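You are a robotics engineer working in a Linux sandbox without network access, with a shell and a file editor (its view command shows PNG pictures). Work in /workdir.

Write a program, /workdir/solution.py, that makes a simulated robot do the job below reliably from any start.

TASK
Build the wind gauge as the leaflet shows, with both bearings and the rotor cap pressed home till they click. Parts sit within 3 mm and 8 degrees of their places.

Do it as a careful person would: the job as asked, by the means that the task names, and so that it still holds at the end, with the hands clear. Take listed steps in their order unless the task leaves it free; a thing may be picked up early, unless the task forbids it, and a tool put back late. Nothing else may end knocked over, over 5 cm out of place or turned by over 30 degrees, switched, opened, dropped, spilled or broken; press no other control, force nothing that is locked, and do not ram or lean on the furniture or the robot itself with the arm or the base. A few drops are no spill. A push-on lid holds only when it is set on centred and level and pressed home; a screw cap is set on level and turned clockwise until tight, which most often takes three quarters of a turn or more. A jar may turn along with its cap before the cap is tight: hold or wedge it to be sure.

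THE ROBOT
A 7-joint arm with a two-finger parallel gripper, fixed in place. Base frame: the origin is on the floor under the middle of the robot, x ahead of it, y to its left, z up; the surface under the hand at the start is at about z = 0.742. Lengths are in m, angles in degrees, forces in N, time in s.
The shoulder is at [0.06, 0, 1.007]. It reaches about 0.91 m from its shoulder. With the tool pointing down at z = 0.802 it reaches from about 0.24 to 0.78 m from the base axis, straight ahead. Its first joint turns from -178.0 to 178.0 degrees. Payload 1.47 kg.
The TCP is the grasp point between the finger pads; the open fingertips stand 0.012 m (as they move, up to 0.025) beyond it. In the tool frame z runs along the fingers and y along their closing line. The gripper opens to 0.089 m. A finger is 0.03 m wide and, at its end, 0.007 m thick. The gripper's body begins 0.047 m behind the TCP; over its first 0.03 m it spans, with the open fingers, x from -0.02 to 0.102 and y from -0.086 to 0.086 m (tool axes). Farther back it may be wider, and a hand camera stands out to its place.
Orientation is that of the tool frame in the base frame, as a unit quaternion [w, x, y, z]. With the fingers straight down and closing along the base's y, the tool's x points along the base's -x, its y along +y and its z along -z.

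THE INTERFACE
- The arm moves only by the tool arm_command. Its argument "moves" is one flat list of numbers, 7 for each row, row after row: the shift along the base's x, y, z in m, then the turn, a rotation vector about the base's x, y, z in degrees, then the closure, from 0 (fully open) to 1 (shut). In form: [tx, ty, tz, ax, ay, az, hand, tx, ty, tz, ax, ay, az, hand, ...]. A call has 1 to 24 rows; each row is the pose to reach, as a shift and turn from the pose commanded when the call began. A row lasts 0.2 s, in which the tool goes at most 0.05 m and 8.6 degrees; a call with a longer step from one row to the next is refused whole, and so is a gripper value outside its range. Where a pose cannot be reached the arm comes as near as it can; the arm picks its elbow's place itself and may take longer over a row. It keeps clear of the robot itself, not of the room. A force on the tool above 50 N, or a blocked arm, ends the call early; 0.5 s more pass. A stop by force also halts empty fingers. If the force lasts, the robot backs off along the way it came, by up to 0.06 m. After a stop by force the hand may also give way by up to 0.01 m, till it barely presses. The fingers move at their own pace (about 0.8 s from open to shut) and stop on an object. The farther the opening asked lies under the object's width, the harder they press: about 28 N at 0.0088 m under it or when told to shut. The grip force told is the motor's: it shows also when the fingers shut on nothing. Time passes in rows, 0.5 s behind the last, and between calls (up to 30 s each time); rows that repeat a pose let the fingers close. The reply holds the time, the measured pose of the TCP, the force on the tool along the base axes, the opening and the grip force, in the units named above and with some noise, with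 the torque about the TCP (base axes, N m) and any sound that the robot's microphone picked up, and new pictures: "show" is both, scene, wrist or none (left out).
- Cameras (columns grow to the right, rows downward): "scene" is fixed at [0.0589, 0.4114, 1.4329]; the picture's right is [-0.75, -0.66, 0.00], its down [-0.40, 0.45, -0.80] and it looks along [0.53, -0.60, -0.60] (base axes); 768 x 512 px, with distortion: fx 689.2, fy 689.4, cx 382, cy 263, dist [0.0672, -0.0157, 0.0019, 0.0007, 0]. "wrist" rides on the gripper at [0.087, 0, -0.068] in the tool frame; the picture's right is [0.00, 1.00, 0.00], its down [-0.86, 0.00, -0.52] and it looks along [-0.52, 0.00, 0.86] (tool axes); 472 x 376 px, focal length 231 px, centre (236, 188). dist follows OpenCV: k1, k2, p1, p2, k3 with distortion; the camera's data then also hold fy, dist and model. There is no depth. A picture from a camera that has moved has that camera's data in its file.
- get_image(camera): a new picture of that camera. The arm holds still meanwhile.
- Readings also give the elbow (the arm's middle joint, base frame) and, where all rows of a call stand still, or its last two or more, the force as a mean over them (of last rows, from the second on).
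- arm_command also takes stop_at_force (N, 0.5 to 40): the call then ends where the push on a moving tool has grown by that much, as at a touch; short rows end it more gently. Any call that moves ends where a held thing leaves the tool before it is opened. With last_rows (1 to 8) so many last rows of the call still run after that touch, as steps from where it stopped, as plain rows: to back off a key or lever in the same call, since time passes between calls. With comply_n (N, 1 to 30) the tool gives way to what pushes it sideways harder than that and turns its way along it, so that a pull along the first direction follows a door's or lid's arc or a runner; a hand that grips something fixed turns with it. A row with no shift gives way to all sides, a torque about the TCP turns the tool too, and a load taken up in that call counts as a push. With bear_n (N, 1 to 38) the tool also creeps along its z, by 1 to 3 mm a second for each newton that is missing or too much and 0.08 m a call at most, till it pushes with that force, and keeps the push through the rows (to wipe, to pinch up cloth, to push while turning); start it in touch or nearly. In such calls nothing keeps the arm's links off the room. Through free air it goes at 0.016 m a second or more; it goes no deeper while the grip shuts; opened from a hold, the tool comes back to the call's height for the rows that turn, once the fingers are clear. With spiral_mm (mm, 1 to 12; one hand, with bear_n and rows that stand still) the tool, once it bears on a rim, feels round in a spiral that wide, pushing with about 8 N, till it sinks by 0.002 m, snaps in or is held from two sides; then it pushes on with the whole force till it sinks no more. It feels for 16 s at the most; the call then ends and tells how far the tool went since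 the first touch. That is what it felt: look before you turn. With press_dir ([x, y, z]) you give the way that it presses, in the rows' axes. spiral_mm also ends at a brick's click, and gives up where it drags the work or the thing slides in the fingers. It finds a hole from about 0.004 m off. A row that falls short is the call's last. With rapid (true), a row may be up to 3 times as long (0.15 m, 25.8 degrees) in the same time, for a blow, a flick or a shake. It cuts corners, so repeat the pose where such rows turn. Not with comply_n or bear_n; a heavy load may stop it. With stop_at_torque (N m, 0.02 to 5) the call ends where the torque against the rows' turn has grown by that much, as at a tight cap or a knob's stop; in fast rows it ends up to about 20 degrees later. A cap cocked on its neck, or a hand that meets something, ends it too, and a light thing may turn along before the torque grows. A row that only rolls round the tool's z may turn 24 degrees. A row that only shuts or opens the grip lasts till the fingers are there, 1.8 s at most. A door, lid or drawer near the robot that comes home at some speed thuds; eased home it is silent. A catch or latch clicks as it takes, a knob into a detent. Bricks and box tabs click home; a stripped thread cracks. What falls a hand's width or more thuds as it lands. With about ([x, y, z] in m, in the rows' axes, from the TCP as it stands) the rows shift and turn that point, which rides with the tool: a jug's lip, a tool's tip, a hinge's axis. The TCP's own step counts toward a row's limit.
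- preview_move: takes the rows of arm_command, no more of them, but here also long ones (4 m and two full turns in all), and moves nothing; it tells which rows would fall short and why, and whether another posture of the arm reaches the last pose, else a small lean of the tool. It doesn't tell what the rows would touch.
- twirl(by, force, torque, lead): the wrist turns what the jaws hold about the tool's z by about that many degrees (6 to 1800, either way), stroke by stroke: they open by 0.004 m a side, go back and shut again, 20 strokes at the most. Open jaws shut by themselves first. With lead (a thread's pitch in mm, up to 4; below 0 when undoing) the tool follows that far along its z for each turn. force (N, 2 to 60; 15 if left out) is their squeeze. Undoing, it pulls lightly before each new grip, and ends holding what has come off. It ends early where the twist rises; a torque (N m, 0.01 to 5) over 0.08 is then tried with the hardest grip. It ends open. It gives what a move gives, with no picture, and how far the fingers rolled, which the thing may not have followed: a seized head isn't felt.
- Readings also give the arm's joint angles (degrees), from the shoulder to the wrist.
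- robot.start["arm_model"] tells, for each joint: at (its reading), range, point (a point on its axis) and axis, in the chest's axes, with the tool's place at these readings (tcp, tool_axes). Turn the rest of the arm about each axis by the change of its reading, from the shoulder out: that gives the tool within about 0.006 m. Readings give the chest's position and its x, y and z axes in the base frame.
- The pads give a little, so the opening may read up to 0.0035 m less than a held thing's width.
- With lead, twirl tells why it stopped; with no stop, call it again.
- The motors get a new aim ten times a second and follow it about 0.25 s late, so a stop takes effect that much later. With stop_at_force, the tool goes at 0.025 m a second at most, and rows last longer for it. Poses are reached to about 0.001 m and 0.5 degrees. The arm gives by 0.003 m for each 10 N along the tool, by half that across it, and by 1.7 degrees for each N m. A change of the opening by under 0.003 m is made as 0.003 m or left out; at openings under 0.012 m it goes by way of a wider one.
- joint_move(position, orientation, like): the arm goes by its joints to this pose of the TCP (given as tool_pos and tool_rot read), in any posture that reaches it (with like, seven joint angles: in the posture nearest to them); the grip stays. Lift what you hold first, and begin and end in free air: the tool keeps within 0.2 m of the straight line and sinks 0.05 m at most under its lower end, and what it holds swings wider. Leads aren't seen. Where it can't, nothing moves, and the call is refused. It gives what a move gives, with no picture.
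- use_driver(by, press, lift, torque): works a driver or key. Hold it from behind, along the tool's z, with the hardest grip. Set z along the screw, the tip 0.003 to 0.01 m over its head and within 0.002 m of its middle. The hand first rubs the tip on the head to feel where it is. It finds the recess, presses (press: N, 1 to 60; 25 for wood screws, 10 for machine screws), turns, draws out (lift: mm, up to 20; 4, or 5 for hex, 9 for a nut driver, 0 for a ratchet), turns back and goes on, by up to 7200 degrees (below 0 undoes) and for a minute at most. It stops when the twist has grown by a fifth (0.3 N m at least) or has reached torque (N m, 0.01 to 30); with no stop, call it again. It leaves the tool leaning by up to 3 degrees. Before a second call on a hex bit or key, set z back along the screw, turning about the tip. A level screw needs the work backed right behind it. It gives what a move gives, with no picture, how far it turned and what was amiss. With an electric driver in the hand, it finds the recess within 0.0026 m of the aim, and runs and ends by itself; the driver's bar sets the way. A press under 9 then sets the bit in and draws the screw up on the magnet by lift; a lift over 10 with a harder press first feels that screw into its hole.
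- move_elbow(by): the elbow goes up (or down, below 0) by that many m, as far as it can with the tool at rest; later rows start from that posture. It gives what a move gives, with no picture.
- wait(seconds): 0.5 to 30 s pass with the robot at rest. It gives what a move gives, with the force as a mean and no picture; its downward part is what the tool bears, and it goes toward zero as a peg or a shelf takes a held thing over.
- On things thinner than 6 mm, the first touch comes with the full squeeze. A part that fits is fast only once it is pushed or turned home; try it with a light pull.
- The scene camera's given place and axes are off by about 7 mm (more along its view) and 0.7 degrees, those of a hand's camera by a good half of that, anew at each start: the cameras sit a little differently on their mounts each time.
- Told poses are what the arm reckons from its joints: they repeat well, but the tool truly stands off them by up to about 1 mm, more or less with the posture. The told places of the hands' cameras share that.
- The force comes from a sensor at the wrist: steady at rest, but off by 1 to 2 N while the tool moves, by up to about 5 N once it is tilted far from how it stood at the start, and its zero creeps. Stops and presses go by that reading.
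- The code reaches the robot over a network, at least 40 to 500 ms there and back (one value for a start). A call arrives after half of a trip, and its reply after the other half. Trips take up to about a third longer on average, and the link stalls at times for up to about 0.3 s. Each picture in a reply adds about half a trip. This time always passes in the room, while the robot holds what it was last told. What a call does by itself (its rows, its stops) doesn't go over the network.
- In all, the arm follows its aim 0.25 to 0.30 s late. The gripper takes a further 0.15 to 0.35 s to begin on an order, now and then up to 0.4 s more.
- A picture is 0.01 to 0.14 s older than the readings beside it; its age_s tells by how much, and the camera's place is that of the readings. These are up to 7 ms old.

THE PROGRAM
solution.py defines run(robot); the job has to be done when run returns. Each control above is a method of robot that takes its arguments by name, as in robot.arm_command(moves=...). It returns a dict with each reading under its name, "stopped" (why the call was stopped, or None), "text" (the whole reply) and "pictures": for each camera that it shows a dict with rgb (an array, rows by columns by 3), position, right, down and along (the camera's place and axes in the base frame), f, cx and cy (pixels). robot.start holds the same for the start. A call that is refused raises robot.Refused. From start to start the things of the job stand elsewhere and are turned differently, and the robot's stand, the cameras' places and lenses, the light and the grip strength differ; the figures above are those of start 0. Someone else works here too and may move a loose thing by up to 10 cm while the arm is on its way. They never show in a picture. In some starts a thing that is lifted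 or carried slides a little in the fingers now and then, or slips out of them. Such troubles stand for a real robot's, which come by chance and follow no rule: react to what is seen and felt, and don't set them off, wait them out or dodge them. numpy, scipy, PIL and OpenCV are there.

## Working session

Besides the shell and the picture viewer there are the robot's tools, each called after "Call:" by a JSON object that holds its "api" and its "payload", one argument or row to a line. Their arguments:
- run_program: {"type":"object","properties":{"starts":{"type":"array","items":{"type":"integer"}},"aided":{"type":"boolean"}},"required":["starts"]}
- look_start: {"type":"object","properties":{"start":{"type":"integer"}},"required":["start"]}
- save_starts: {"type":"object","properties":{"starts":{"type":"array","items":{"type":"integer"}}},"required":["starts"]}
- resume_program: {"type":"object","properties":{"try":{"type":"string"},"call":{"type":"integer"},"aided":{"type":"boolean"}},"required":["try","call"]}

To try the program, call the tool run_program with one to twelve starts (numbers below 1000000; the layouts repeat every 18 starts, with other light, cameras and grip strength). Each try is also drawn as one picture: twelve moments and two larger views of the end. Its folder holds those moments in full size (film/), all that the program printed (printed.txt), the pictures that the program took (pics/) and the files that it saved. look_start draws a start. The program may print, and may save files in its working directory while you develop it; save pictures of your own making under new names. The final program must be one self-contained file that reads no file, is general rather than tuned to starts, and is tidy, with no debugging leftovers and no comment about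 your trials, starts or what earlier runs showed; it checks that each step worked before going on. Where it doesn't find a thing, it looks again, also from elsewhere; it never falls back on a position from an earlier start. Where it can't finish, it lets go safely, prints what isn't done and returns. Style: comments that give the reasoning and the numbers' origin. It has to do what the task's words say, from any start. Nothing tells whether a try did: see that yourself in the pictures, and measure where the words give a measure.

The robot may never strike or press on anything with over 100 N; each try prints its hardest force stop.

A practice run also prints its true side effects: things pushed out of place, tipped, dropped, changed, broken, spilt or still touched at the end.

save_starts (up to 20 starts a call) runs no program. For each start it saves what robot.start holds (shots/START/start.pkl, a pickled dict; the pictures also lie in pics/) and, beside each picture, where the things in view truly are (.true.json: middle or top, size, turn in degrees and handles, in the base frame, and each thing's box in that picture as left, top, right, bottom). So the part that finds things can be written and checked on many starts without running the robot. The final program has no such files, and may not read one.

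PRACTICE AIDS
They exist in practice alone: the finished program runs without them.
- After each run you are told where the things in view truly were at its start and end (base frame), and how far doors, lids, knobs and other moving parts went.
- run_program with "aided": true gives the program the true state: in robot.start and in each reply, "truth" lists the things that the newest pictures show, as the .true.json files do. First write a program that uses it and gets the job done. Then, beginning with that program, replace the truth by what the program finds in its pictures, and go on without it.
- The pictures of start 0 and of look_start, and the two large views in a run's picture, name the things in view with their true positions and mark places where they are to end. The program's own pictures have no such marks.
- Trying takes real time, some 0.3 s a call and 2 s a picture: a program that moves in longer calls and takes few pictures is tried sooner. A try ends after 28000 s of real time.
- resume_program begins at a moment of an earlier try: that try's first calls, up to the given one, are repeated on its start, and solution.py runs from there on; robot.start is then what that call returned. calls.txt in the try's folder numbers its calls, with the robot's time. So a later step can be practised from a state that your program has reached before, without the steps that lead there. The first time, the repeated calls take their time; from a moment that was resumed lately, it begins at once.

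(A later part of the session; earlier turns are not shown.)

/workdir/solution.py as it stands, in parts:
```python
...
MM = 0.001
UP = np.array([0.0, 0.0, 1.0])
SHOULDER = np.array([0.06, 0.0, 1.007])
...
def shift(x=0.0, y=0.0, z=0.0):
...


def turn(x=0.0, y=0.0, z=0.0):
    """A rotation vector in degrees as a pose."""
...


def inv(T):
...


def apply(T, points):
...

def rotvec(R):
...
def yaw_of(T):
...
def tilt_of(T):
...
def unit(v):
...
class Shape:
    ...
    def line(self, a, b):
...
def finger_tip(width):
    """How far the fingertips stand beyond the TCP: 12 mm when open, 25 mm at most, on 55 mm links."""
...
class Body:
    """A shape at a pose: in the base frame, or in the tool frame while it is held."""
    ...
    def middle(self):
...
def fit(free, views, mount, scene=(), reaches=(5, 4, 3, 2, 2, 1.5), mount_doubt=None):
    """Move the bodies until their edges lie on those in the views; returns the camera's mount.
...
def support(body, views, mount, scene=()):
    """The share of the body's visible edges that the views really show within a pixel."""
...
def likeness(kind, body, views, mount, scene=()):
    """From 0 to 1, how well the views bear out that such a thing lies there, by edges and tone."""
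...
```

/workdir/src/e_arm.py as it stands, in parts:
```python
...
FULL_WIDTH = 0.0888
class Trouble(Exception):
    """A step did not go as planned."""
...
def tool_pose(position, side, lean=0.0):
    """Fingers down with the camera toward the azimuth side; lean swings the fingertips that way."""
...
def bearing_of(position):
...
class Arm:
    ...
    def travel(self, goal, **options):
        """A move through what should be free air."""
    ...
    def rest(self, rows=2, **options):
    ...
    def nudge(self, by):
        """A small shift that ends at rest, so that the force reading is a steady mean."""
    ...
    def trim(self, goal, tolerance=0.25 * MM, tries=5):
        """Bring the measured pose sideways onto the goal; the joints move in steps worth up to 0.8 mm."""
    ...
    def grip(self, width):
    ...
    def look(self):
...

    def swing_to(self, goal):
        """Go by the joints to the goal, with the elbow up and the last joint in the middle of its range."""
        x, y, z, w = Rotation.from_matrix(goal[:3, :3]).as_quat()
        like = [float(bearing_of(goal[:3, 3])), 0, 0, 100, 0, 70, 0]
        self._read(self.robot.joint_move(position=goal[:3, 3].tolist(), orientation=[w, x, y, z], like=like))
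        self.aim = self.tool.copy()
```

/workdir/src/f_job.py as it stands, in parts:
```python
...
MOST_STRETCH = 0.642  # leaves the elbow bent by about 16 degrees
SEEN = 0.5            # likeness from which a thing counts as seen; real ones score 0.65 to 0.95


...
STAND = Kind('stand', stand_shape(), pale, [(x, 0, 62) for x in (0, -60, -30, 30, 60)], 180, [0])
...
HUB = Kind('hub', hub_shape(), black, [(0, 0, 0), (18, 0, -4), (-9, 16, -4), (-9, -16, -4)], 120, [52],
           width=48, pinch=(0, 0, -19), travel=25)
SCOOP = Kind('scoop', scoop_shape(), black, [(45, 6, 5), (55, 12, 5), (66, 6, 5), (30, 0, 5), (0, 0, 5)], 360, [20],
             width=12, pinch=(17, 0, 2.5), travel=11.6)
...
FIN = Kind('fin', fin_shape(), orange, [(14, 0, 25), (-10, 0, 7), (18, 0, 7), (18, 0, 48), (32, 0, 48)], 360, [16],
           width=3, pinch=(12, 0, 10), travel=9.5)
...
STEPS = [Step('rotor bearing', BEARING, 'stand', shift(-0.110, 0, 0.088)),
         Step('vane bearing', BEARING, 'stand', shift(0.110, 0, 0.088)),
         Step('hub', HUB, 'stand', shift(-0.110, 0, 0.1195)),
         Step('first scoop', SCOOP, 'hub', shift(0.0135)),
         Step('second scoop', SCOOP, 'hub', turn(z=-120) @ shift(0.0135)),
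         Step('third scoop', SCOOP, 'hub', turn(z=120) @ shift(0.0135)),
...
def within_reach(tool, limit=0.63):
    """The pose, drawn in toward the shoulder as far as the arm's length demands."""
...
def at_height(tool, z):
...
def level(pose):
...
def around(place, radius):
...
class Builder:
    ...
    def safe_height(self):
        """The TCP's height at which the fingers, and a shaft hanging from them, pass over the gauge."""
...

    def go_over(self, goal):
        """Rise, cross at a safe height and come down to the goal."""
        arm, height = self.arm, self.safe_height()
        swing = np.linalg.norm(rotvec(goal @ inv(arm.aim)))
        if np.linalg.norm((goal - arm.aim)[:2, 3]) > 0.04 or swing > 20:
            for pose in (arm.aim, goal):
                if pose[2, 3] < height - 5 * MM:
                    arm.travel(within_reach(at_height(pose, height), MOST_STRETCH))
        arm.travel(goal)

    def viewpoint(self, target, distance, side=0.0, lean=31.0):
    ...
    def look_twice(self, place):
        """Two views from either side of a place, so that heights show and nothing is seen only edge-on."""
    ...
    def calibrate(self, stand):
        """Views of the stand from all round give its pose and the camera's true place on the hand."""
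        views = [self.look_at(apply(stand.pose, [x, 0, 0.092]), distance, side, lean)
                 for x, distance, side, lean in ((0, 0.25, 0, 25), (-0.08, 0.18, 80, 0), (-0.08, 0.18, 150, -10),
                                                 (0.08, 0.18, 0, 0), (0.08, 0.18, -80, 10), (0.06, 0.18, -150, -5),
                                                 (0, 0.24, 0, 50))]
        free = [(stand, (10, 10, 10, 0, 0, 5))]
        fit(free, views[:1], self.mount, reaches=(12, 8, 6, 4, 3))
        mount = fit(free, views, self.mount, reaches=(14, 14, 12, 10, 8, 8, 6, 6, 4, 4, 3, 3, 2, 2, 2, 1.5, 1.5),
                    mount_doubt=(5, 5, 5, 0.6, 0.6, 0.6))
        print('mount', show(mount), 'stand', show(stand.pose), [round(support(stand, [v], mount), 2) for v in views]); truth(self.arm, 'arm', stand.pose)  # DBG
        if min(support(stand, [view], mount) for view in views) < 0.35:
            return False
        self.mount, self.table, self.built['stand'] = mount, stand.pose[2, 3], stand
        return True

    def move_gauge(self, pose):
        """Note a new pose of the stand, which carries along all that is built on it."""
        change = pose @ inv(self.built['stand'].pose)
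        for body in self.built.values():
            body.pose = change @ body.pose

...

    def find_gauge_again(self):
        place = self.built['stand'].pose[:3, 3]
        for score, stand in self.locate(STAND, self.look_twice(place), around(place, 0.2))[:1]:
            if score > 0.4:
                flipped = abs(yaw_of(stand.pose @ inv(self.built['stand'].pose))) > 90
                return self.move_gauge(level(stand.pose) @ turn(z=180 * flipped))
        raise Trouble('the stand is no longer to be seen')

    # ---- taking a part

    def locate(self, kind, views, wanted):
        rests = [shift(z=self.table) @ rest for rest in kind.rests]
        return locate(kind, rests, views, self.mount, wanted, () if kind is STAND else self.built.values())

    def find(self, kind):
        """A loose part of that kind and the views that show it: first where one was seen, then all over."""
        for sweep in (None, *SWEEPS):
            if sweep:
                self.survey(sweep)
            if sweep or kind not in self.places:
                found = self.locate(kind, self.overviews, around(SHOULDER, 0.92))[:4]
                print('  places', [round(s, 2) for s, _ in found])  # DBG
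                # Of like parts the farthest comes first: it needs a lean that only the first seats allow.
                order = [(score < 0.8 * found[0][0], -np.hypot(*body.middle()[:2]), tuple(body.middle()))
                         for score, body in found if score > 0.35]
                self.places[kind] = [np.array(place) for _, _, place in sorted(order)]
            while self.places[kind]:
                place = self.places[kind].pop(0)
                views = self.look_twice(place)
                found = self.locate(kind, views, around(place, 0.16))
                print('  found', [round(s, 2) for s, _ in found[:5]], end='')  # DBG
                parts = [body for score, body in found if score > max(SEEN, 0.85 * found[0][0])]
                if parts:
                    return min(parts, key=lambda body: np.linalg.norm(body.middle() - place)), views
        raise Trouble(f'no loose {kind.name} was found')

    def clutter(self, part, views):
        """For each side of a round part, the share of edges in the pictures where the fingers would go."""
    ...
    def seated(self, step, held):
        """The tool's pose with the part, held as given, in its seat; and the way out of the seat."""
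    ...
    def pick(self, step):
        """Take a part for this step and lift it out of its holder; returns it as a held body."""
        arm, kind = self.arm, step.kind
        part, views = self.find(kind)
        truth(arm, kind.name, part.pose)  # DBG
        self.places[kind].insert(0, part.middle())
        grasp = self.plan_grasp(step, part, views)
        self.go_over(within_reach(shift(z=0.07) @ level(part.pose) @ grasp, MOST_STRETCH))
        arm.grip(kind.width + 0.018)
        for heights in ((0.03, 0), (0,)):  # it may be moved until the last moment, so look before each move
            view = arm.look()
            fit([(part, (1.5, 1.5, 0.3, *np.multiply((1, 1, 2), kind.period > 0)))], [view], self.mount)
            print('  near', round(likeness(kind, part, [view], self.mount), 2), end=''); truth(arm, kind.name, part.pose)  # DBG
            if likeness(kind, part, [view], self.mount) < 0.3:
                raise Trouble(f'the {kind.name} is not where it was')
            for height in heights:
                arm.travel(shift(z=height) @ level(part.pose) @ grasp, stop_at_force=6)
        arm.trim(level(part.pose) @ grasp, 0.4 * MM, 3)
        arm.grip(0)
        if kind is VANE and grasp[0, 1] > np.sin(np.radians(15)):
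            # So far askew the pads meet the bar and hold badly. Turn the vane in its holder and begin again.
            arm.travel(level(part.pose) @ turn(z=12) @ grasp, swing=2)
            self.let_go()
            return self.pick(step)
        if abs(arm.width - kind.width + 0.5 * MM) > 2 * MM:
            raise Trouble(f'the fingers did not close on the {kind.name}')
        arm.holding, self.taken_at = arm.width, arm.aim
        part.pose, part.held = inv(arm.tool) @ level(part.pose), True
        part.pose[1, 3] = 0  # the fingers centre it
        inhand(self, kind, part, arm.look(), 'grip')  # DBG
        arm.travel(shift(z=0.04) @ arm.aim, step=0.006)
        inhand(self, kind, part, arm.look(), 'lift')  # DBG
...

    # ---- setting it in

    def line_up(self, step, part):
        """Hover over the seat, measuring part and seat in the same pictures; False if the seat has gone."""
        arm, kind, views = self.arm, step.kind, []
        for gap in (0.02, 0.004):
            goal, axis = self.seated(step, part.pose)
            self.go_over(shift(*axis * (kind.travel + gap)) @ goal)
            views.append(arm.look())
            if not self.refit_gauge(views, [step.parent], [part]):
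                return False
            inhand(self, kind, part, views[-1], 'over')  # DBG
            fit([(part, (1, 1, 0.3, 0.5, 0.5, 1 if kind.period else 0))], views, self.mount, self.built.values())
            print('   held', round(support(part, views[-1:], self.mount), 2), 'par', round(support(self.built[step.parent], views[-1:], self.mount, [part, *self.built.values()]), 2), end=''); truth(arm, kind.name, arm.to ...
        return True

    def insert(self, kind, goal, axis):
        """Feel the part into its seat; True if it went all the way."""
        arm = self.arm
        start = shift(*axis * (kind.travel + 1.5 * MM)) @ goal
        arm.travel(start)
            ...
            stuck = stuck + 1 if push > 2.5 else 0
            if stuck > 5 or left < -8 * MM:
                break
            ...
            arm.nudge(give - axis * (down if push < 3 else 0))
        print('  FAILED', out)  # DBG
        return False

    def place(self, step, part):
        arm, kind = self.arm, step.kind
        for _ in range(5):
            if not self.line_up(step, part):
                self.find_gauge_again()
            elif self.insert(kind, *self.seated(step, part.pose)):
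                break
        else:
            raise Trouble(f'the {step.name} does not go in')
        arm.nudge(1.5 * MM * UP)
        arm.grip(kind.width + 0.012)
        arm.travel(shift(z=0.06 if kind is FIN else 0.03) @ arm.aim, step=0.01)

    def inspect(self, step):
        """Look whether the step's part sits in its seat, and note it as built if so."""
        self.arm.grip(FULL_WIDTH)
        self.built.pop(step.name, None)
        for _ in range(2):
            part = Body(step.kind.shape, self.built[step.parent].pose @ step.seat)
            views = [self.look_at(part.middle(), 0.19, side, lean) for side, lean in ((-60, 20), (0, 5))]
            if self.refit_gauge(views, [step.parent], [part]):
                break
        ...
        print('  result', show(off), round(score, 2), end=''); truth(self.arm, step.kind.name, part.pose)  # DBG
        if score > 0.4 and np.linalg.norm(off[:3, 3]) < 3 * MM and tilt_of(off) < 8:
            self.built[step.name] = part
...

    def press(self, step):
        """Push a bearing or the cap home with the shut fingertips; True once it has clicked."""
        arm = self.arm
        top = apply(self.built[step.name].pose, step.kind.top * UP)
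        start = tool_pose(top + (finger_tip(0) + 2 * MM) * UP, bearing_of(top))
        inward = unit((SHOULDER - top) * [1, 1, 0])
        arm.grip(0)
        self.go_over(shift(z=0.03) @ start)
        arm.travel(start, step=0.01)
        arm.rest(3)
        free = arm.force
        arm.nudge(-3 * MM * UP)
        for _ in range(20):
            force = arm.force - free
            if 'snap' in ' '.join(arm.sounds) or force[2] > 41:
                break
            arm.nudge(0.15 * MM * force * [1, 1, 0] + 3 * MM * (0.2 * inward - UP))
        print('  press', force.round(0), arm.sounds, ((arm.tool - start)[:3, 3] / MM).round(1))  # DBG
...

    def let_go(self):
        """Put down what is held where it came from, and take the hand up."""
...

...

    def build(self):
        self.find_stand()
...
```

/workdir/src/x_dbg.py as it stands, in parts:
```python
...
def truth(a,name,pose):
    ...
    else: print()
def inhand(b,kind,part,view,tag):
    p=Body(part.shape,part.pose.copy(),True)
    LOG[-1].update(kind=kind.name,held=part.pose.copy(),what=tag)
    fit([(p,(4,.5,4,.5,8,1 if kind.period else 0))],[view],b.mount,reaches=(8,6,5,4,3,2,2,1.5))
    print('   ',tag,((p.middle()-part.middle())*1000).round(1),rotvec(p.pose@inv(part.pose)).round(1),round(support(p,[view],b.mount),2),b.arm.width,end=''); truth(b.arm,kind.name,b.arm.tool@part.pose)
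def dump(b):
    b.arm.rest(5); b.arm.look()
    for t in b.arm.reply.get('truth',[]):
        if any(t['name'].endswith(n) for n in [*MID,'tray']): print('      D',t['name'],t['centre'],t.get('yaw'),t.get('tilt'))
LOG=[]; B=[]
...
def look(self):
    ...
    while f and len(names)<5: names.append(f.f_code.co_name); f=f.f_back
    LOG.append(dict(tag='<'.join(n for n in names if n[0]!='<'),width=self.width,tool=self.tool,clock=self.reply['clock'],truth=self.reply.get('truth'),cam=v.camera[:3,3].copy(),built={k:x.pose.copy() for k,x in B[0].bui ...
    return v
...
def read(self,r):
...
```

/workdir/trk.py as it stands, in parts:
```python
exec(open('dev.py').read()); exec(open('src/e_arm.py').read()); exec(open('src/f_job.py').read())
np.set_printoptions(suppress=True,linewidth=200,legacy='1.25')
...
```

```bash
cd /workdir && python - <<'E'
p='src/f_job.py'; s=open(p).read()
def rep(a,b):
    global s
    assert s.count(a)==1,(s.count(a),a)
    s=s.replace(a,b)
def between(a,b,new):
    global s
    i=s.index(a); j=s.index(b,i) if b else len(s)
    s=s[:i]+new+s[j:]
rep('''((0, 0.25, 0, 25), (-0.08, 0.18, 80, 0), (-0.08, 0.18, 150, -10),
                                                 (0.08, 0.18, 0, 0), (0.08, 0.18, -80, 10), (0.06, 0.18, -150, -5),
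                                                 (0, 0.24, 0, 50))]''','''((0, 0.25, 0, 25), (-0.08, 0.18, 80, 0), (-0.08, 0.19, 150, -20),
                                                 (0.08, 0.18, 0, 0), (0.08, 0.18, -80, 10), (0.06, 0.19, -150, -15),
                                                 (0, 0.24, -70, 45))]''')
rep('''            for pose in (arm.aim, goal):
                if pose[2, 3] < height - 5 * MM:
                    arm.travel(within_reach(at_height(pose, height), MOST_STRETCH))
        arm.travel(goal)
''','''            self.rise(height)
            if arm.wrist_flipped():
                self.rise(height + 0.08)
                arm.swing_to(within_reach(at_height(goal, height + 0.08)))
            if goal[2, 3] < height - 5 * MM:
                arm.travel(within_reach(at_height(goal, height), MOST_STRETCH))
        arm.travel(goal)
''')
rep('''    def go_over(self, goal):
''','''    def rise(self, height):
        if self.arm.aim[2, 3] < height - 5 * MM:
            self.arm.travel(within_reach(at_height(self.arm.aim, height), MOST_STRETCH))

    def go_over(self, goal):
''')
between('    def move_gauge(','    def find_gauge_again','''    def family(self, name):
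        """A built thing and all that sits on it."""
        children = [step.name for step in STEPS if step.parent == name and step.name in self.built]
        return [self.built[name], *(body for child in children for body in self.family(child))]

    def note_pose(self, name, pose):
        change = pose @ inv(self.built[name].pose)
        for body in self.family(name):
            body.pose = change @ body.pose

    def refit(self, name, doubt, views, extra=()):
        """Measure a built thing anew; returns how well the last view shows it."""
        body = Body(self.built[name].shape, self.built[name].pose)
        scene = [*extra, *(other for other in self.built.values() if other is not self.built[name])]
        fit([(body, doubt)], views, self.mount, scene)
        score = support(body, views[-1:], self.mount, scene)
        print('  ', name, round(score, 2), end='')  # DBG
        if score > SHOWN:
            self.note_pose(name, body.pose)
        return score

    def refit_gauge(self, views, name, extra=()):
        """Measure the stand and then the named thing on it; False if that is not where it was."""
        score = self.refit('stand', (3, 3, 0.3, 0, 0, 2), views, extra)
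        if name != 'stand':
            score = self.refit(name, (1.5, 1.5, 0.3, 2, 2, 5), views, extra)
        return score > SHOWN

''')
between('    def find_gauge_again','    # ---- taking a part','''    def find_gauge_again(self):
        """The stand is loose and may have been moved, and rotor and vane may have spun on it."""
        before = self.built['stand'].pose
        views = self.look_twice(before[:3, 3])
        found = self.locate(STAND, views, around(before[:3, 3], 0.2))
        if not found or found[0][0] < SHOWN:
            raise Trouble('the stand is no longer to be seen')
        pose = level(found[0][1].pose)
        self.note_pose('stand', pose @ turn(z=180 * (abs(yaw_of(pose @ inv(before))) > 90)))
        for name in {'hub', 'vane'} & set(self.built):
            scores, pose = {}, self.built[name].pose
            for angle in range(0, 360, 2):
                self.note_pose(name, pose @ turn(z=angle))
                scores[angle] = sum(support(body, views, self.mount) for body in self.family(name))
            self.note_pose(name, pose @ turn(z=max(scores, key=scores.get)))
            print('  respin', name, max(scores, key=scores.get))  # DBG

''')
rep('''SEEN = 0.5            # likeness from which a thing counts as seen; real ones score 0.65 to 0.95
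''','''SEEN = 0.5            # likeness from which a thing counts as found; real ones score 0.65 to 0.95
SHOWN = 0.4           # support from which a thing is where it is expected; chance edges give 0.3
''')
rep('''                if parts:
                    return min(parts, key=lambda body: np.linalg.norm(body.middle() - place)), views
''','''                if parts:
                    parts.sort(key=lambda body: np.linalg.norm(body.middle() - place))
                    self.places[kind][:0] = [body.middle() for body in parts]
                    return parts[0], views
''')
rep('''        self.places[kind].insert(0, part.middle())
        grasp''','''        grasp''')
between('        for heights in ((0.03','        arm.trim(level','''        free = np.multiply((1, 1, 2), kind.period > 0)
        for heights in ((0.03, 0), (0,)):  # it may be moved until the last moment, so look before each move
            views.append(arm.look())
            fit([(part, (1.5, 1.5, 0.1, *free))], views[-1:], self.mount)
            if likeness(kind, part, views[-1:], self.mount) < 0.3:
                raise Trouble(f'the {kind.name} is not where it was')
            fit([(part, (1.5, 1.5, 1.5, *free))], views, self.mount)  # only several views tell its height
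            fit([(part, (1.5, 1.5, 0.1, *free))], views[-1:], self.mount, reaches=(3, 2, 2, 1.5))
            print('  near', round(likeness(kind, part, views[-1:], self.mount), 2), end=''); truth(arm, kind.name, part.pose)  # DBG
            for height in heights:
                arm.travel(shift(z=height) @ level(part.pose) @ grasp, stop_at_force=6)
''')
between('        arm.holding, self.taken_at','    # ---- setting it in','''        arm.holding, self.taken_from = arm.width, level(part.pose)
        part.pose, part.held = inv(arm.tool) @ level(part.pose), True
        part.pose[1, 3] = 0  # the fingers centre it
        inhand(self, kind, part, arm.look(), 'grip')  # DBG
        return part

    def track(self, kind, part, view):
        """Measure anew how a part sits in the fingers, out of which it may have slid by several mm.

        One camera cannot tell a shift along its line of sight, so the place across the fingers is kept.
        The fin is seen edge-on and shows no slide at all; its depth is felt when it goes in.
        """
        pitch = {FIN: 0.2, SCOOP: 0.4}.get(kind, 1.5)
        doubt = (0.1, 0.5, 0.1 if kind is FIN else 2, 0.5, pitch, 4 if kind is HUB else 1 if kind.period else 0)
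        trials = [Body(kind.shape, shift(z=slide * MM) @ part.pose @ turn(z=spin), held=True)
                  for slide in ((0,) if kind is FIN else (0, 2, 4, 6, -2))
                  for spin in ((0, -6, 6) if kind is HUB else (0,))]
        scores = []
        for trial in trials:
            fit([(trial, doubt)], [view], self.mount, self.built.values(), reaches=(3, 3, 2, 2, 1.5, 1.5))
            moved = np.linalg.norm(trial.middle() - part.middle())
            scores.append(support(trial, [view], self.mount, self.built.values()) - 0.01 * moved / MM)
        best = trials[np.argmax(scores)]  # DBG
        print('   held', ((best.middle() - part.middle()) * 1000).round(1), rotvec(best.pose @ inv(part.pose)).round(1), round(max(scores), 2), end='')  # DBG
        part.pose = trials[np.argmax(scores)].pose
        inhand(self, kind, part, view, 'over')  # DBG

''')
between('    def line_up(','    def insert(','''    def line_up(self, step, part):
        """Hover over the seat, measuring part and seat in the same pictures; False if the seat has gone."""
        views = []
        for gap in (0.02, 0.006):
            goal, axis = self.seated(step, part.pose)
            self.go_over(shift(*axis * (step.kind.travel + gap)) @ goal)
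            views.append(self.arm.look())
            if not self.refit_gauge(views, step.parent, [part]):
                return False
            self.track(step.kind, part, views[-1])
        return True

''')
rep("start = shift(*axis * (kind.travel + 1.5 * MM)) @ goal","start = shift(*axis * (kind.travel + (4 if kind is FIN else 2) * MM)) @ goal")
rep('''        print('  FAILED', out)  # DBG
        return False
''','''        print('  FAILED' if left > min(kind.travel / 2, 5 * MM) else '  SHORT', out)  # DBG
        return push > 2.5 and left < min(kind.travel / 2, 5 * MM)  # a part that slid in the fingers arrives early
''')
rep("if stuck > 5 or","if stuck > 4 or")
between('    def place(','    def inspect(','''    def place(self, step, part):
        arm, kind = self.arm, step.kind
        arm.travel(shift(z=0.04) @ arm.aim, step=0.006)
        # The chamfers catch 1.2 mm. What the pictures leave in doubt is the place along the line of sight.
        for offset in (0, 0, 1.3, -1.3, 2.6, -2.6):
            if not self.line_up(step, part):
                self.find_gauge_again()
                continue
            goal, axis = self.seated(step, part.pose)
            sight = unit((goal @ arm.lens)[:3, 2] * [1, 1, 0])
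            if self.insert(kind, shift(*offset * MM * sight) @ goal, axis):
                return self.release(kind)
        raise Trouble(f'the {step.name} does not go in')

    def release(self, kind):
        arm = self.arm
        arm.nudge(1.5 * MM * UP)  # takes off the push
        arm.grip(arm.width + 0.012)
        arm.travel(arm.aim @ shift(z=-0.06 if kind is FIN else -0.03), step=0.01)

''')
rep("self.refit_gauge(views, [step.parent], [part]):\n                break","self.refit_gauge(views, step.parent, [part]):\n                break")
rep("and tilt_of(off) < 8:","and tilt_of(off) < (12 if step.kind is SCOOP else 8):")
between('    def press(','        arm.rest(3)\n        free','''    def press(self, step):
        """Push a bearing or the cap home with the shut fingertips; True once it has clicked."""
        arm, part = self.arm, self.built[step.name]

        def over(gap):
            top = apply(part.pose, step.kind.top * UP)
            return tool_pose(top + (finger_tip(0) + gap) * UP, bearing_of(top))

        arm.grip(0)
        self.go_over(over(0.03))
        if not self.refit_gauge([arm.look()], 'stand'):
            self.find_gauge_again()
            return False
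        start = over(2 * MM)
        inward = unit((SHOULDER - start[:3, 3]) * [1, 1, 0])
        arm.travel(start, step=0.01)
''')
rep('''            if 'snap' in ' '.join(arm.sounds) or force[2] > 41:''','''            if 'snap' in ' '.join(arm.sounds) or force[2] > 41 or (start - arm.tool)[2, 3] > 0.01:''')
between('    def let_go(','    def build(','''    def let_go(self, kind, part=None):
        """Put a part that is still held back where it came from, and take the open hand up."""
        arm = self.arm
        try:
            if arm.holding is not None:
                goal = self.taken_from @ inv(part.pose)
                self.go_over(shift(z=0.04) @ goal)
                self.insert(kind, goal, UP)
                self.release(kind)
        except Lost:
            self.places[kind].insert(0, arm.tool[:3, 3])
        if arm.closure == 1:
            arm.grip(arm.width + 0.012)
        self.rise(self.safe_height())
        arm.grip(FULL_WIDTH)

    def set_in(self, step):
        """One go at a step; True if its part then sits in its place."""
        part = None
        try:
            part = self.pick(step)
            self.place(step, part)
        except Trouble as trouble:
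            print(f'{step.name}: {trouble}.')
            dump(self)  # DBG
            if 'was found' in str(trouble): raise  # DBG
            if isinstance(trouble, Lost):
                self.places[step.kind].insert(0, self.arm.tool[:3, 3])
            self.let_go(step.kind, part)
        return part is not None and self.inspect(step)

    def do(self, step):
        self.arm.sounds = []
        if not any(self.set_in(step) for _ in range(5)):
            raise Trouble(f'the {step.name} could not be set in')
        self.places[step.kind].pop(0)
        if step.kind.top and not any(self.press(step) for _ in range(3)):
            raise Trouble(f'the {step.name} does not click home')
        self.arm.grip(FULL_WIDTH)

''')
rep("            self.let_go()\n            return self.pick(step)","            self.let_go(kind)\n            return self.pick(step)")
open(p,'w').write(s)

p='src/e_arm.py'; s=open(p).read()
rep('''    def swing_to(''','''    def wrist_flipped(self):
        """Whether the forearm has rolled over, as it does when the tool passes its line."""
        return abs(self.reply['joint angles'][4]) > 100

    def swing_to(''')
open(p,'w').write(s)
p='src/x_dbg.py'; s=open(p).read()
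between('def inhand','def dump','''def inhand(b,kind,part,view,tag):
    LOG[-1].update(kind=kind.name,held=part.pose.copy(),what=tag)
    truth(b.arm,kind.name,b.arm.tool@part.pose)
''')
rep("cam=v.camera","q=self.reply['joint angles'],cam=v.camera")
rep("    b.arm.rest(5); b.arm.look()\n","    h=b.arm.holding; b.arm.holding=None; b.arm.rest(5); b.arm.look(); b.arm.holding=h\n")
open(p,'w').write(s)
E
cat src/[a-fx]_*.py > solution.py; python -c "import solution"
```

```text
(no output)
```

Call:
{"api": "run_program", "payload": {
  "starts": [103,110,144,16,9,200,201,202,203,204,205,206],
  "aided": true
}}

```text
start 103: the program ran to its end; ended at 866 s after 531 calls; force stops 0; side effects: none; picture: runs/017_start103/film.png
truly, at the start (base frame, m): wind gauge arm middle [0.701, 0.07, 0.784], turned -75.0 degrees; rotor hub middle [0.631, 0.434, 0.778], turned -75.0 degrees; wind scoop middle [0.686, 0.355, 0.763], turned -75.0 degrees; wind scoop middle [0.613, 0.336, 0.763], turned -75.0 degrees; wind scoop middle [0.541, 0.317, 0.763], turned -75.0 degrees; wind vane middle [0.8, -0.206, 0.77], turned -82.0 degrees; tail fin middle [0.724, -0.199, 0.778], turned -82.0 degrees; sealed bearing middle [0.652, -0.19, 0.749], turned -82.0 degrees; sealed bearing middle [0.663, -0.264, 0.749], turned -82.0 degrees; rotor cap middle [0.534, 0.409, 0.75], turned -75.0 degrees; vane parts tray middle [0.732, -0.219, 0.755], turned -82.0 degrees
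truly, at the end (base frame, m): wind gauge arm middle [0.701, 0.07, 0.784], turned -75.0 degrees; rotor hub middle [0.673, 0.177, 0.845], turned -71.0 degrees; wind scoop middle [0.696, 0.132, 0.861], turned -71.0 degrees; wind scoop middle [0.622, 0.179, 0.861], turned 169.0 degrees; wind scoop middle [0.7, 0.219, 0.861], turned 49.0 degrees; wind vane middle [0.729, -0.039, 0.837], turned -76.0 degrees; tail fin middle [0.746, -0.108, 0.879], turned -76.0 degrees; sealed bearing middle [0.728, -0.036, 0.832], turned -126.0 degrees; rotor cap middle [0.673, 0.177, 0.876], turned -149.0 degrees; vane parts tray middle [0.732, -0.219, 0.755], turned -82.0 degrees; wind gauge leaflet middle [0.931, 0.073, 0.871], turned -75.0 degrees
-----------------------------------------------------------------------------------------------------------------------------------------------------------------------------------------------------------------------------------------------------------------------------------------------------------------------------------------------------------------------------------------------------------------------------------------------------------------------------------------------------------------------------------------------------------------------------------------------------------------------------------------------------------------------------------------------------------------------------------------------------------------------------------------------------------------------------------------------------------------------------------------------------------------------------------------------------------------------------------------------------------------------------------------------------------------------------------------------------------------------------------------------------------------------------------------------------------------------------------------------------------------------------------------------------------------------------------------------------------------------------------------------------------------------------------------------------------------------------------------------------------------------------------------------------------------------------------------------------------------------------------------------------------------------------------------------------------------------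----------------------------------------------------------------------------------------------------------------------------------------------------------------------------------------------------------------------------------------------------------------------------------------------------------------------------------------------------------------------------------------------------------------------------------------------------------------------------------------------------------------------------------------------------------------------------------------------------------------------------------------------------------------------------------------------------------------------------------------------------------------------------------------------------------------------------------------------------------------------------

start 110: the program ran to its end; ended at 912 s after 510 calls; force stops 0; side effects: none; picture: runs/017_start110/film.png
truly, at the start (base frame, m): wind gauge arm middle [0.648, -0.085, 0.78], turned -92.0 degrees; rotor hub middle [0.685, 0.284, 0.773], turned -92.0 degrees; wind scoop middle [0.715, 0.192, 0.759], turned -92.0 degrees; wind scoop middle [0.64, 0.195, 0.759], turned -92.0 degrees; wind scoop middle [0.565, 0.197, 0.759], turned -92.0 degrees; wind vane middle [0.683, -0.423, 0.765], turned -98.0 degrees; tail fin middle [0.611, -0.396, 0.773], turned -98.0 degrees; sealed bearing middle [0.544, -0.367, 0.745], turned -98.0 degrees; sealed bearing middle [0.534, -0.441, 0.745], turned -98.0 degrees; rotor cap middle [0.585, 0.288, 0.746], turned -92.0 degrees
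truly, at the end (base frame, m): wind gauge arm middle [0.648, -0.085, 0.78], turned -92.0 degrees; rotor hub middle [0.651, 0.025, 0.84], turned -91.0 degrees; wind scoop middle [0.658, -0.025, 0.857], turned -91.0 degrees; wind scoop middle [0.605, 0.044, 0.857], turned 149.0 degrees; wind scoop middle [0.691, 0.056, 0.857], turned 29.0 degrees; wind vane middle [0.644, -0.198, 0.833], turned -92.0 degrees; tail fin middle [0.641, -0.269, 0.874], turned -92.0 degrees; sealed bearing middle [0.644, -0.195, 0.828], turned -77.0 degrees; rotor cap middle [0.651, 0.025, 0.871], turned -163.0 degrees; vane parts tray middle [0.613, -0.417, 0.751], turned -98.0 degrees; wind gauge leaflet middle [0.877, -0.138, 0.866], turned -93.0 degrees
--------------------------------------------------------------------------------------------------------------------------------------------------------------------------------------------------------------------------------------------------------------------------------------------------------------------------------------------------------------------------------------------------------------------------------------------------------------------------------------------------------------------------------------------------------------------------------------------------------------------------------------------------------------------------------------------------------------------------------------------------------------------------------------------------------------------------------------------------------------------------------------------------------------------------------------------------------------------------------------------------------------------------------------------------------------------------------------------------------------------------------------------------------------------------------------------------------------------------------------------------------------------------------------------------------------------------------------------------------------------------------------------------------------------------------------------------------------------------------------------------------------------------------------------------------------------------------------------------------------------------------------------------------------------------------------------------------------------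-------------------------------------------------------------------------------------------------------------------------------------------------------------------------------------------------------------------------------------------------------------------------------------------------------------------------------------------------------------------------------------------------------------------------------------------------------------------------------------------------------------------------------------------------------------------------------------------------------------------------------------------------------------------------------------------------------------------------------------------------------------------------------------------------------------------------------------------------------------------------------

start 144: the program ran to its end; ended at 852 s after 517 calls; force stops 0; side effects: none; picture: runs/017_start144/film.png
truly, at the start (base frame, m): wind gauge arm middle [0.643, -0.187, 0.787], turned -95.0 degrees; rotor hub middle [0.701, 0.179, 0.781], turned -95.0 degrees; wind scoop middle [0.726, 0.086, 0.766], turned -95.0 degrees; wind scoop middle [0.651, 0.093, 0.766], turned -95.0 degrees; wind scoop middle [0.576, 0.099, 0.766], turned -95.0 degrees; wind vane middle [0.629, -0.489, 0.773], turned -91.0 degrees; tail fin middle [0.554, -0.471, 0.781], turned -91.0 degrees; sealed bearing middle [0.485, -0.449, 0.752], turned -91.0 degrees; sealed bearing middle [0.484, -0.524, 0.752], turned -91.0 degrees; rotor cap middle [0.602, 0.188, 0.753], turned -95.0 degrees
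truly, at the end (base frame, m): wind gauge arm middle [0.643, -0.187, 0.787], turned -95.0 degrees; rotor hub middle [0.653, -0.077, 0.848], turned -97.0 degrees; wind scoop middle [0.655, -0.128, 0.865], turned -96.0 degrees; wind scoop middle [0.608, -0.053, 0.865], turned 143.0 degrees; wind scoop middle [0.696, -0.05, 0.865], turned 23.0 degrees; wind vane middle [0.633, -0.299, 0.841], turned -97.0 degrees; tail fin middle [0.624, -0.371, 0.882], turned -97.0 degrees; sealed bearing middle [0.633, -0.296, 0.835], turned -97.0 degrees; rotor cap middle [0.653, -0.077, 0.879], turned 178.0 degrees; vane parts tray middle [0.559, -0.49, 0.758], turned -91.0 degrees; wind gauge leaflet middle [0.848, -0.257, 0.874], turned -98.0 degrees
-----------------------------------------------------------------------------------------------------------------------------------------------------------------------------------------------------------------------------------------------------------------------------------------------------------------------------------------------------------------------------------------------------------------------------------------------------------------------------------------------------------------------------------------------------------------------------------------------------------------------------------------------------------------------------------------------------------------------------------------------------------------------------------------------------------------------------------------------------------------------------------------------------------------------------------------------------------------------------------------------------------------------------------------------------------------------------------------------------------------------------------------------------------------------------------------------------------------------------------------------------------------------------------------------------------------------------------------------------------------------------------------------------------------------------------------------------------------------------------------------------------------------------------------------------------------------------------------------------------------------------------------------------------------------------------------------------------------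----------------------------------------------------------------------------------------------------------------------------------------------------------------------------------------------------------------------------------------------------------------------------------------------------------------------------------------------------------------------------------------------------------------------------------------------------------------------------------------------------------------------------------------------------------------------------------------------------------------------------------------------------------------------------------------------------------------------------------------------------------------------------------------------------------------------------------------------------------------------------------

start 16: the program ran to its end; ended at 424 s after 265 calls; force stops 0; side effects: none; picture: runs/017_start16/film.png
truly, at the start (base frame, m): wind gauge arm middle [0.661, 0.148, 0.792], turned -81.0 degrees; rotor hub middle [0.626, 0.517, 0.785], turned -81.0 degrees; wind scoop middle [0.673, 0.433, 0.771], turned -81.0 degrees; wind scoop middle [0.599, 0.421, 0.771], turned -81.0 degrees; wind scoop middle [0.525, 0.409, 0.771], turned -81.0 degrees; wind vane middle [0.758, -0.146, 0.778], turned -76.0 degrees; tail fin middle [0.682, -0.148, 0.785], turned -76.0 degrees; sealed bearing middle [0.609, -0.145, 0.757], turned -76.0 degrees; sealed bearing middle [0.627, -0.218, 0.757], turned -76.0 degrees; rotor cap middle [0.527, 0.501, 0.758], turned -81.0 degrees; vane parts tray middle [0.691, -0.166, 0.763], turned -76.0 degrees
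truly, at the end (base frame, m): wind gauge arm middle [0.661, 0.148, 0.792], turned -81.0 degrees; rotor hub middle [0.626, 0.517, 0.785], turned -81.0 degrees; wind scoop middle [0.673, 0.433, 0.771], turned -81.0 degrees; wind scoop middle [0.599, 0.421, 0.771], turned -81.0 degrees; wind scoop middle [0.525, 0.409, 0.771], turned -81.0 degrees; wind vane middle [0.758, -0.146, 0.778], turned -76.0 degrees; tail fin middle [0.682, -0.148, 0.785], turned -76.0 degrees; sealed bearing middle [0.643, 0.257, 0.84], turned -34.0 degrees; sealed bearing middle [0.678, 0.04, 0.84], turned 63.0 degrees; rotor cap middle [0.527, 0.501, 0.758], turned -81.0 degrees; wind gauge leaflet middle [0.895, 0.135, 0.879], turned -81.0 degrees; vane parts tray middle [0.691, -0.166, 0.763], turned -76.0 degrees; rotor parts tray middle [0.588, 0.44, 0.763], turned -81.0 degrees
-----------------------------------------------------------------------------------------------------------------------------------------------------------------------------------------------------------------------------------------------------------------------------------------------------------------------------------------------------------------------------------------------------------------------------------------------------------------------------------------------------------------------------------------------------------------------------------------------------------------------------------------------------------------------------------------------------------------------------------------------------------------------------------------------------------------------------------------------------------------------------------------------------------------------------------------------------------------------------------------------------------------------------------------------------------------------------------------------------------------------------------------------------------------------------------------------------------------------------------------------------------------------------------------------------------------------------------------------------------------------------------------------------------------------------------------------------------------------------------------------------------------------------------------------------------------------------------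----------------------------------------------------------------------------------------------------------------------------------------------------------------------------------------------------------------------------------------------------------------------------------------------------------------------------------------------------------------------------------------------------------------------------------------------------------------------------------------------------------------------------------------------------------------------------------------------------------------------------------------------------------------------------------------------------------------------------------------------------------------------------------------------------------------------------------------------------------------------------------------------------------------------------------------------------------------------------------------------------------------

start 9: the program ran to its end; ended at 800 s after 516 calls; force stops 0; side effects: none; picture: runs/017_start9/film.png
truly, at the start (base frame, m): wind gauge arm middle [0.636, -0.283, 0.781], turned -99.0 degrees; rotor hub middle [0.721, 0.078, 0.774], turned -99.0 degrees; wind scoop middle [0.738, -0.017, 0.76], turned -99.0 degrees; wind scoop middle [0.664, -0.005, 0.76], turned -99.0 degrees; wind scoop middle [0.59, 0.007, 0.76], turned -99.0 degrees; wind vane middle [0.618, -0.568, 0.767], turned -101.0 degrees; tail fin middle [0.548, -0.537, 0.775], turned -101.0 degrees; sealed bearing middle [0.484, -0.504, 0.746], turned -101.0 degrees; sealed bearing middle [0.469, -0.577, 0.746], turned -101.0 degrees; rotor cap middle [0.622, 0.094, 0.747], turned -99.0 degrees
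truly, at the end (base frame, m): wind gauge arm middle [0.636, -0.283, 0.781], turned -99.0 degrees; rotor hub middle [0.654, -0.175, 0.841], turned -99.0 degrees; wind scoop middle [0.698, -0.15, 0.858], turned 21.0 degrees; wind scoop middle [0.653, -0.225, 0.858], turned -99.0 degrees; wind scoop middle [0.61, -0.149, 0.858], turned 141.0 degrees; wind vane middle [0.618, -0.395, 0.834], turned -100.0 degrees; tail fin middle [0.605, -0.465, 0.875], turned -100.0 degrees; sealed bearing middle [0.618, -0.392, 0.829], turned -101.0 degrees; rotor cap middle [0.654, -0.175, 0.873], turned 175.0 degrees; vane parts tray middle [0.548, -0.557, 0.752], turned -101.0 degrees; wind gauge leaflet middle [0.845, -0.395, 0.868], turned -99.0 degrees
-------------------------------------------------------------------------------------------------------------------------------------------------------------------------------------------------------------------------------------------------------------------------------------------------------------------------------------------------------------------------------------------------------------------------------------------------------------------------------------------------------------------------------------------------------------------------------------------------------------------------------------------------------------------------------------------------------------------------------------------------------------------------------------------------------------------------------------------------------------------------------------------------------------------------------------------------------------------------------------------------------------------------------------------------------------------------------------------------------------------------------------------------------------------------------------------------------------------------------------------------------------------------------------------------------------------------------------------------------------------------------------------------------------------------------------------------------------------------------------------------------------------------------------------------------------------------------------------------------------------------------------------------------------------------------------------------------------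--------------------------------------------------------------------------------------------------------------------------------------------------------------------------------------------------------------------------------------------------------------------------------------------------------------------------------------------------------------------------------------------------------------------------------------------------------------------------------------------------------------------------------------------------------------------------------------------------------------------------------------------------------------------------------------------------------------------------------------------------------------------------------------------------------------------------------------------------------------------------------------

start 200: the program ran to its end; ended at 981 s after 507 calls; force stops 0; side effects: none; picture: runs/017_start200/film.png
truly, at the start (base frame, m): wind gauge arm middle [0.648, -0.085, 0.786], turned -92.0 degrees; rotor hub middle [0.685, 0.284, 0.78], turned -92.0 degrees; wind scoop middle [0.715, 0.192, 0.765], turned -92.0 degrees; wind scoop middle [0.64, 0.195, 0.765], turned -92.0 degrees; wind scoop middle [0.565, 0.197, 0.765], turned -92.0 degrees; wind vane middle [0.683, -0.423, 0.772], turned -98.0 degrees; tail fin middle [0.611, -0.396, 0.78], turned -98.0 degrees; sealed bearing middle [0.544, -0.367, 0.751], turned -98.0 degrees; sealed bearing middle [0.534, -0.441, 0.751], turned -98.0 degrees; rotor cap middle [0.585, 0.288, 0.752], turned -92.0 degrees; vane parts tray middle [0.613, -0.417, 0.757], turned -98.0 degrees
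truly, at the end (base frame, m): wind gauge arm middle [0.648, -0.085, 0.786], turned -92.0 degrees; rotor hub middle [0.652, 0.025, 0.847], turned -93.0 degrees; wind scoop middle [0.657, -0.025, 0.863], turned -93.0 degrees; wind scoop middle [0.605, 0.046, 0.863], turned 147.0 degrees; wind scoop middle [0.693, 0.054, 0.863], turned 27.0 degrees; wind vane middle [0.644, -0.198, 0.839], turned -92.0 degrees; tail fin middle [0.642, -0.269, 0.881], turned -92.0 degrees; sealed bearing middle [0.651, 0.025, 0.834], turned -58.0 degrees; sealed bearing middle [0.644, -0.195, 0.834], turned -93.0 degrees; rotor cap middle [0.652, 0.025, 0.878], turned -163.0 degrees; vane parts tray middle [0.613, -0.417, 0.757], turned -98.0 degrees; wind gauge leaflet middle [0.877, -0.138, 0.873], turned -93.0 degrees
-----------------------------------------------------------------------------------------------------------------------------------------------------------------------------------------------------------------------------------------------------------------------------------------------------------------------------------------------------------------------------------------------------------------------------------------------------------------------------------------------------------------------------------------------------------------------------------------------------------------------------------------------------------------------------------------------------------------------------------------------------------------------------------------------------------------------------------------------------------------------------------------------------------------------------------------------------------------------------------------------------------------------------------------------------------------------------------------------------------------------------------------------------------------------------------------------------------------------------------------------------------------------------------------------------------------------------------------------------------------------------------------------------------------------------------------------------------------------------------------------------------------------------------------------------------------------------------------------------------------------------------------------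----------------------------------------------------------------------------------------------------------------------------------------------------------------------------------------------------------------------------------------------------------------------------------------------------------------------------------------------------------------------------------------------------------------------------------------------------------------------------------------------------------------------------------------------------------------------------------------------------------------------------------------------------------------------------------------------------------------------------------------------------------------------------------------------------------------------------------------------------------------------------------------------------------------------------------------------------

start 201: the program ran to its end; ended at 1010 s after 516 calls; force stops 0; side effects: none; picture: runs/017_start201/film.png
truly, at the start (base frame, m): wind gauge arm middle [0.656, -0.17, 0.791], turned -92.0 degrees; rotor hub middle [0.691, 0.199, 0.784], turned -92.0 degrees; wind scoop middle [0.721, 0.107, 0.77], turned -92.0 degrees; wind scoop middle [0.646, 0.109, 0.77], turned -92.0 degrees; wind scoop middle [0.571, 0.111, 0.77], turned -92.0 degrees; wind vane middle [0.681, -0.471, 0.776], turned -96.0 degrees; tail fin middle [0.608, -0.446, 0.784], turned -96.0 degrees; sealed bearing middle [0.541, -0.418, 0.756], turned -96.0 degrees; sealed bearing middle [0.533, -0.493, 0.756], turned -96.0 degrees; rotor cap middle [0.591, 0.202, 0.757], turned -92.0 degrees; rotor parts tray middle [0.639, 0.13, 0.762], turned -92.0 degrees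; wind gauge leaflet middle [0.874, -0.223, 0.877], turned -92.0 degrees
truly, at the end (base frame, m): wind gauge arm middle [0.656, -0.17, 0.791], turned -92.0 degrees; rotor hub middle [0.659, -0.061, 0.851], turned -93.0 degrees; wind scoop middle [0.664, -0.111, 0.868], turned -93.0 degrees; wind scoop middle [0.612, -0.04, 0.868], turned 147.0 degrees; wind scoop middle [0.7, -0.031, 0.868], turned 27.0 degrees; wind vane middle [0.652, -0.283, 0.844], turned -91.0 degrees; tail fin middle [0.651, -0.354, 0.885], turned -91.0 degrees; sealed bearing middle [0.652, -0.28, 0.839], turned -96.0 degrees; rotor cap middle [0.659, -0.061, 0.882], turned -178.0 degrees; vane parts tray middle [0.611, -0.466, 0.762], turned -96.0 degrees; wind gauge leaflet middle [0.874, -0.223, 0.877], turned -92.0 degrees
------------------------------------------------------------------------------------------------------------------------------------------------------------------------------------------------------------------------------------------------------------------------------------------------------------------------------------------------------------------------------------------------------------------------------------------------------------------------------------------------------------------------------------------------------------------------------------------------------------------------------------------------------------------------------------------------------------------------------------------------------------------------------------------------------------------------------------------------------------------------------------------------------------------------------------------------------------------------------------------------------------------------------------------------------------------------------------------------------------------------------------------------------------------------------------------------------------------------------------------------------------------------------------------------------------------------------------------------------------------------------------------------------------------------------------------------------------------------------------------------------------------------------------------------------------------------------------------------------------------------------------------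---------------------------------------------------------------------------------------------------------------------------------------------------------------------------------------------------------------------------------------------------------------------------------------------------------------------------------------------------------------------------------------------------------------------------------------------------------------------------------------------------------------------------------------------------------------------------------------------------------------------------------------------------------------------------------------------------------------------------------------------------------------------------------------------------------------------------------------------------------------------------------------------------------------------------------------------------------

start 202: the program ran to its end; ended at 230 s after 66 calls; force stops 0; side effects: none; picture: runs/017_start202/film.png
truly, at the start (base frame, m): wind gauge arm middle [0.682, -0.003, 0.795], turned -88.0 degrees; rotor hub middle [0.695, 0.368, 0.788], turned -88.0 degrees; wind scoop middle [0.73, 0.278, 0.774], turned -88.0 degrees; wind scoop middle [0.655, 0.276, 0.774], turned -88.0 degrees; wind scoop middle [0.58, 0.273, 0.774], turned -88.0 degrees; wind vane middle [0.725, -0.288, 0.781], turned -91.0 degrees; tail fin middle [0.651, -0.27, 0.788], turned -91.0 degrees; sealed bearing middle [0.581, -0.248, 0.76], turned -91.0 degrees; sealed bearing middle [0.58, -0.323, 0.76], turned -91.0 degrees; rotor cap middle [0.595, 0.365, 0.761], turned -88.0 degrees
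truly, at the end (base frame, m): wind gauge arm middle [0.682, -0.003, 0.795], turned -88.0 degrees; rotor hub middle [0.695, 0.368, 0.788], turned -88.0 degrees; wind scoop middle [0.73, 0.278, 0.774], turned -88.0 degrees; wind scoop middle [0.655, 0.276, 0.774], turned -88.0 degrees; wind scoop middle [0.58, 0.273, 0.774], turned -88.0 degrees; wind vane middle [0.725, -0.288, 0.781], turned -91.0 degrees; tail fin middle [0.651, -0.27, 0.788], turned -91.0 degrees; sealed bearing middle [0.581, -0.248, 0.76], turned -91.0 degrees; sealed bearing middle [0.58, -0.323, 0.76], turned -91.0 degrees; rotor cap middle [0.595, 0.365, 0.761], turned -88.0 degrees; wind gauge leaflet middle [0.904, -0.046, 0.882], turned -88.0 degrees; rotor parts tray middle [0.647, 0.296, 0.766], turned -88.0 degrees; washing basket middle [0.903, 0.339, 0.794], turned -88.0 degrees; teal t-shirt middle [0.911, 0.349, 0.788], its own corners (two of the hem, then the upper outer ends) [[0.831, 0.352, 0.755], [0.906, 0.372, 0.754], [0.931, 0.251, 0.754], [0.849, 0.421, 0.756]], the middle of its top edge [1.004, 0.299, 0.755], 17% lying open; vane parts tray middle [0.655, -0.29, 0.766], turned -91.0 degrees
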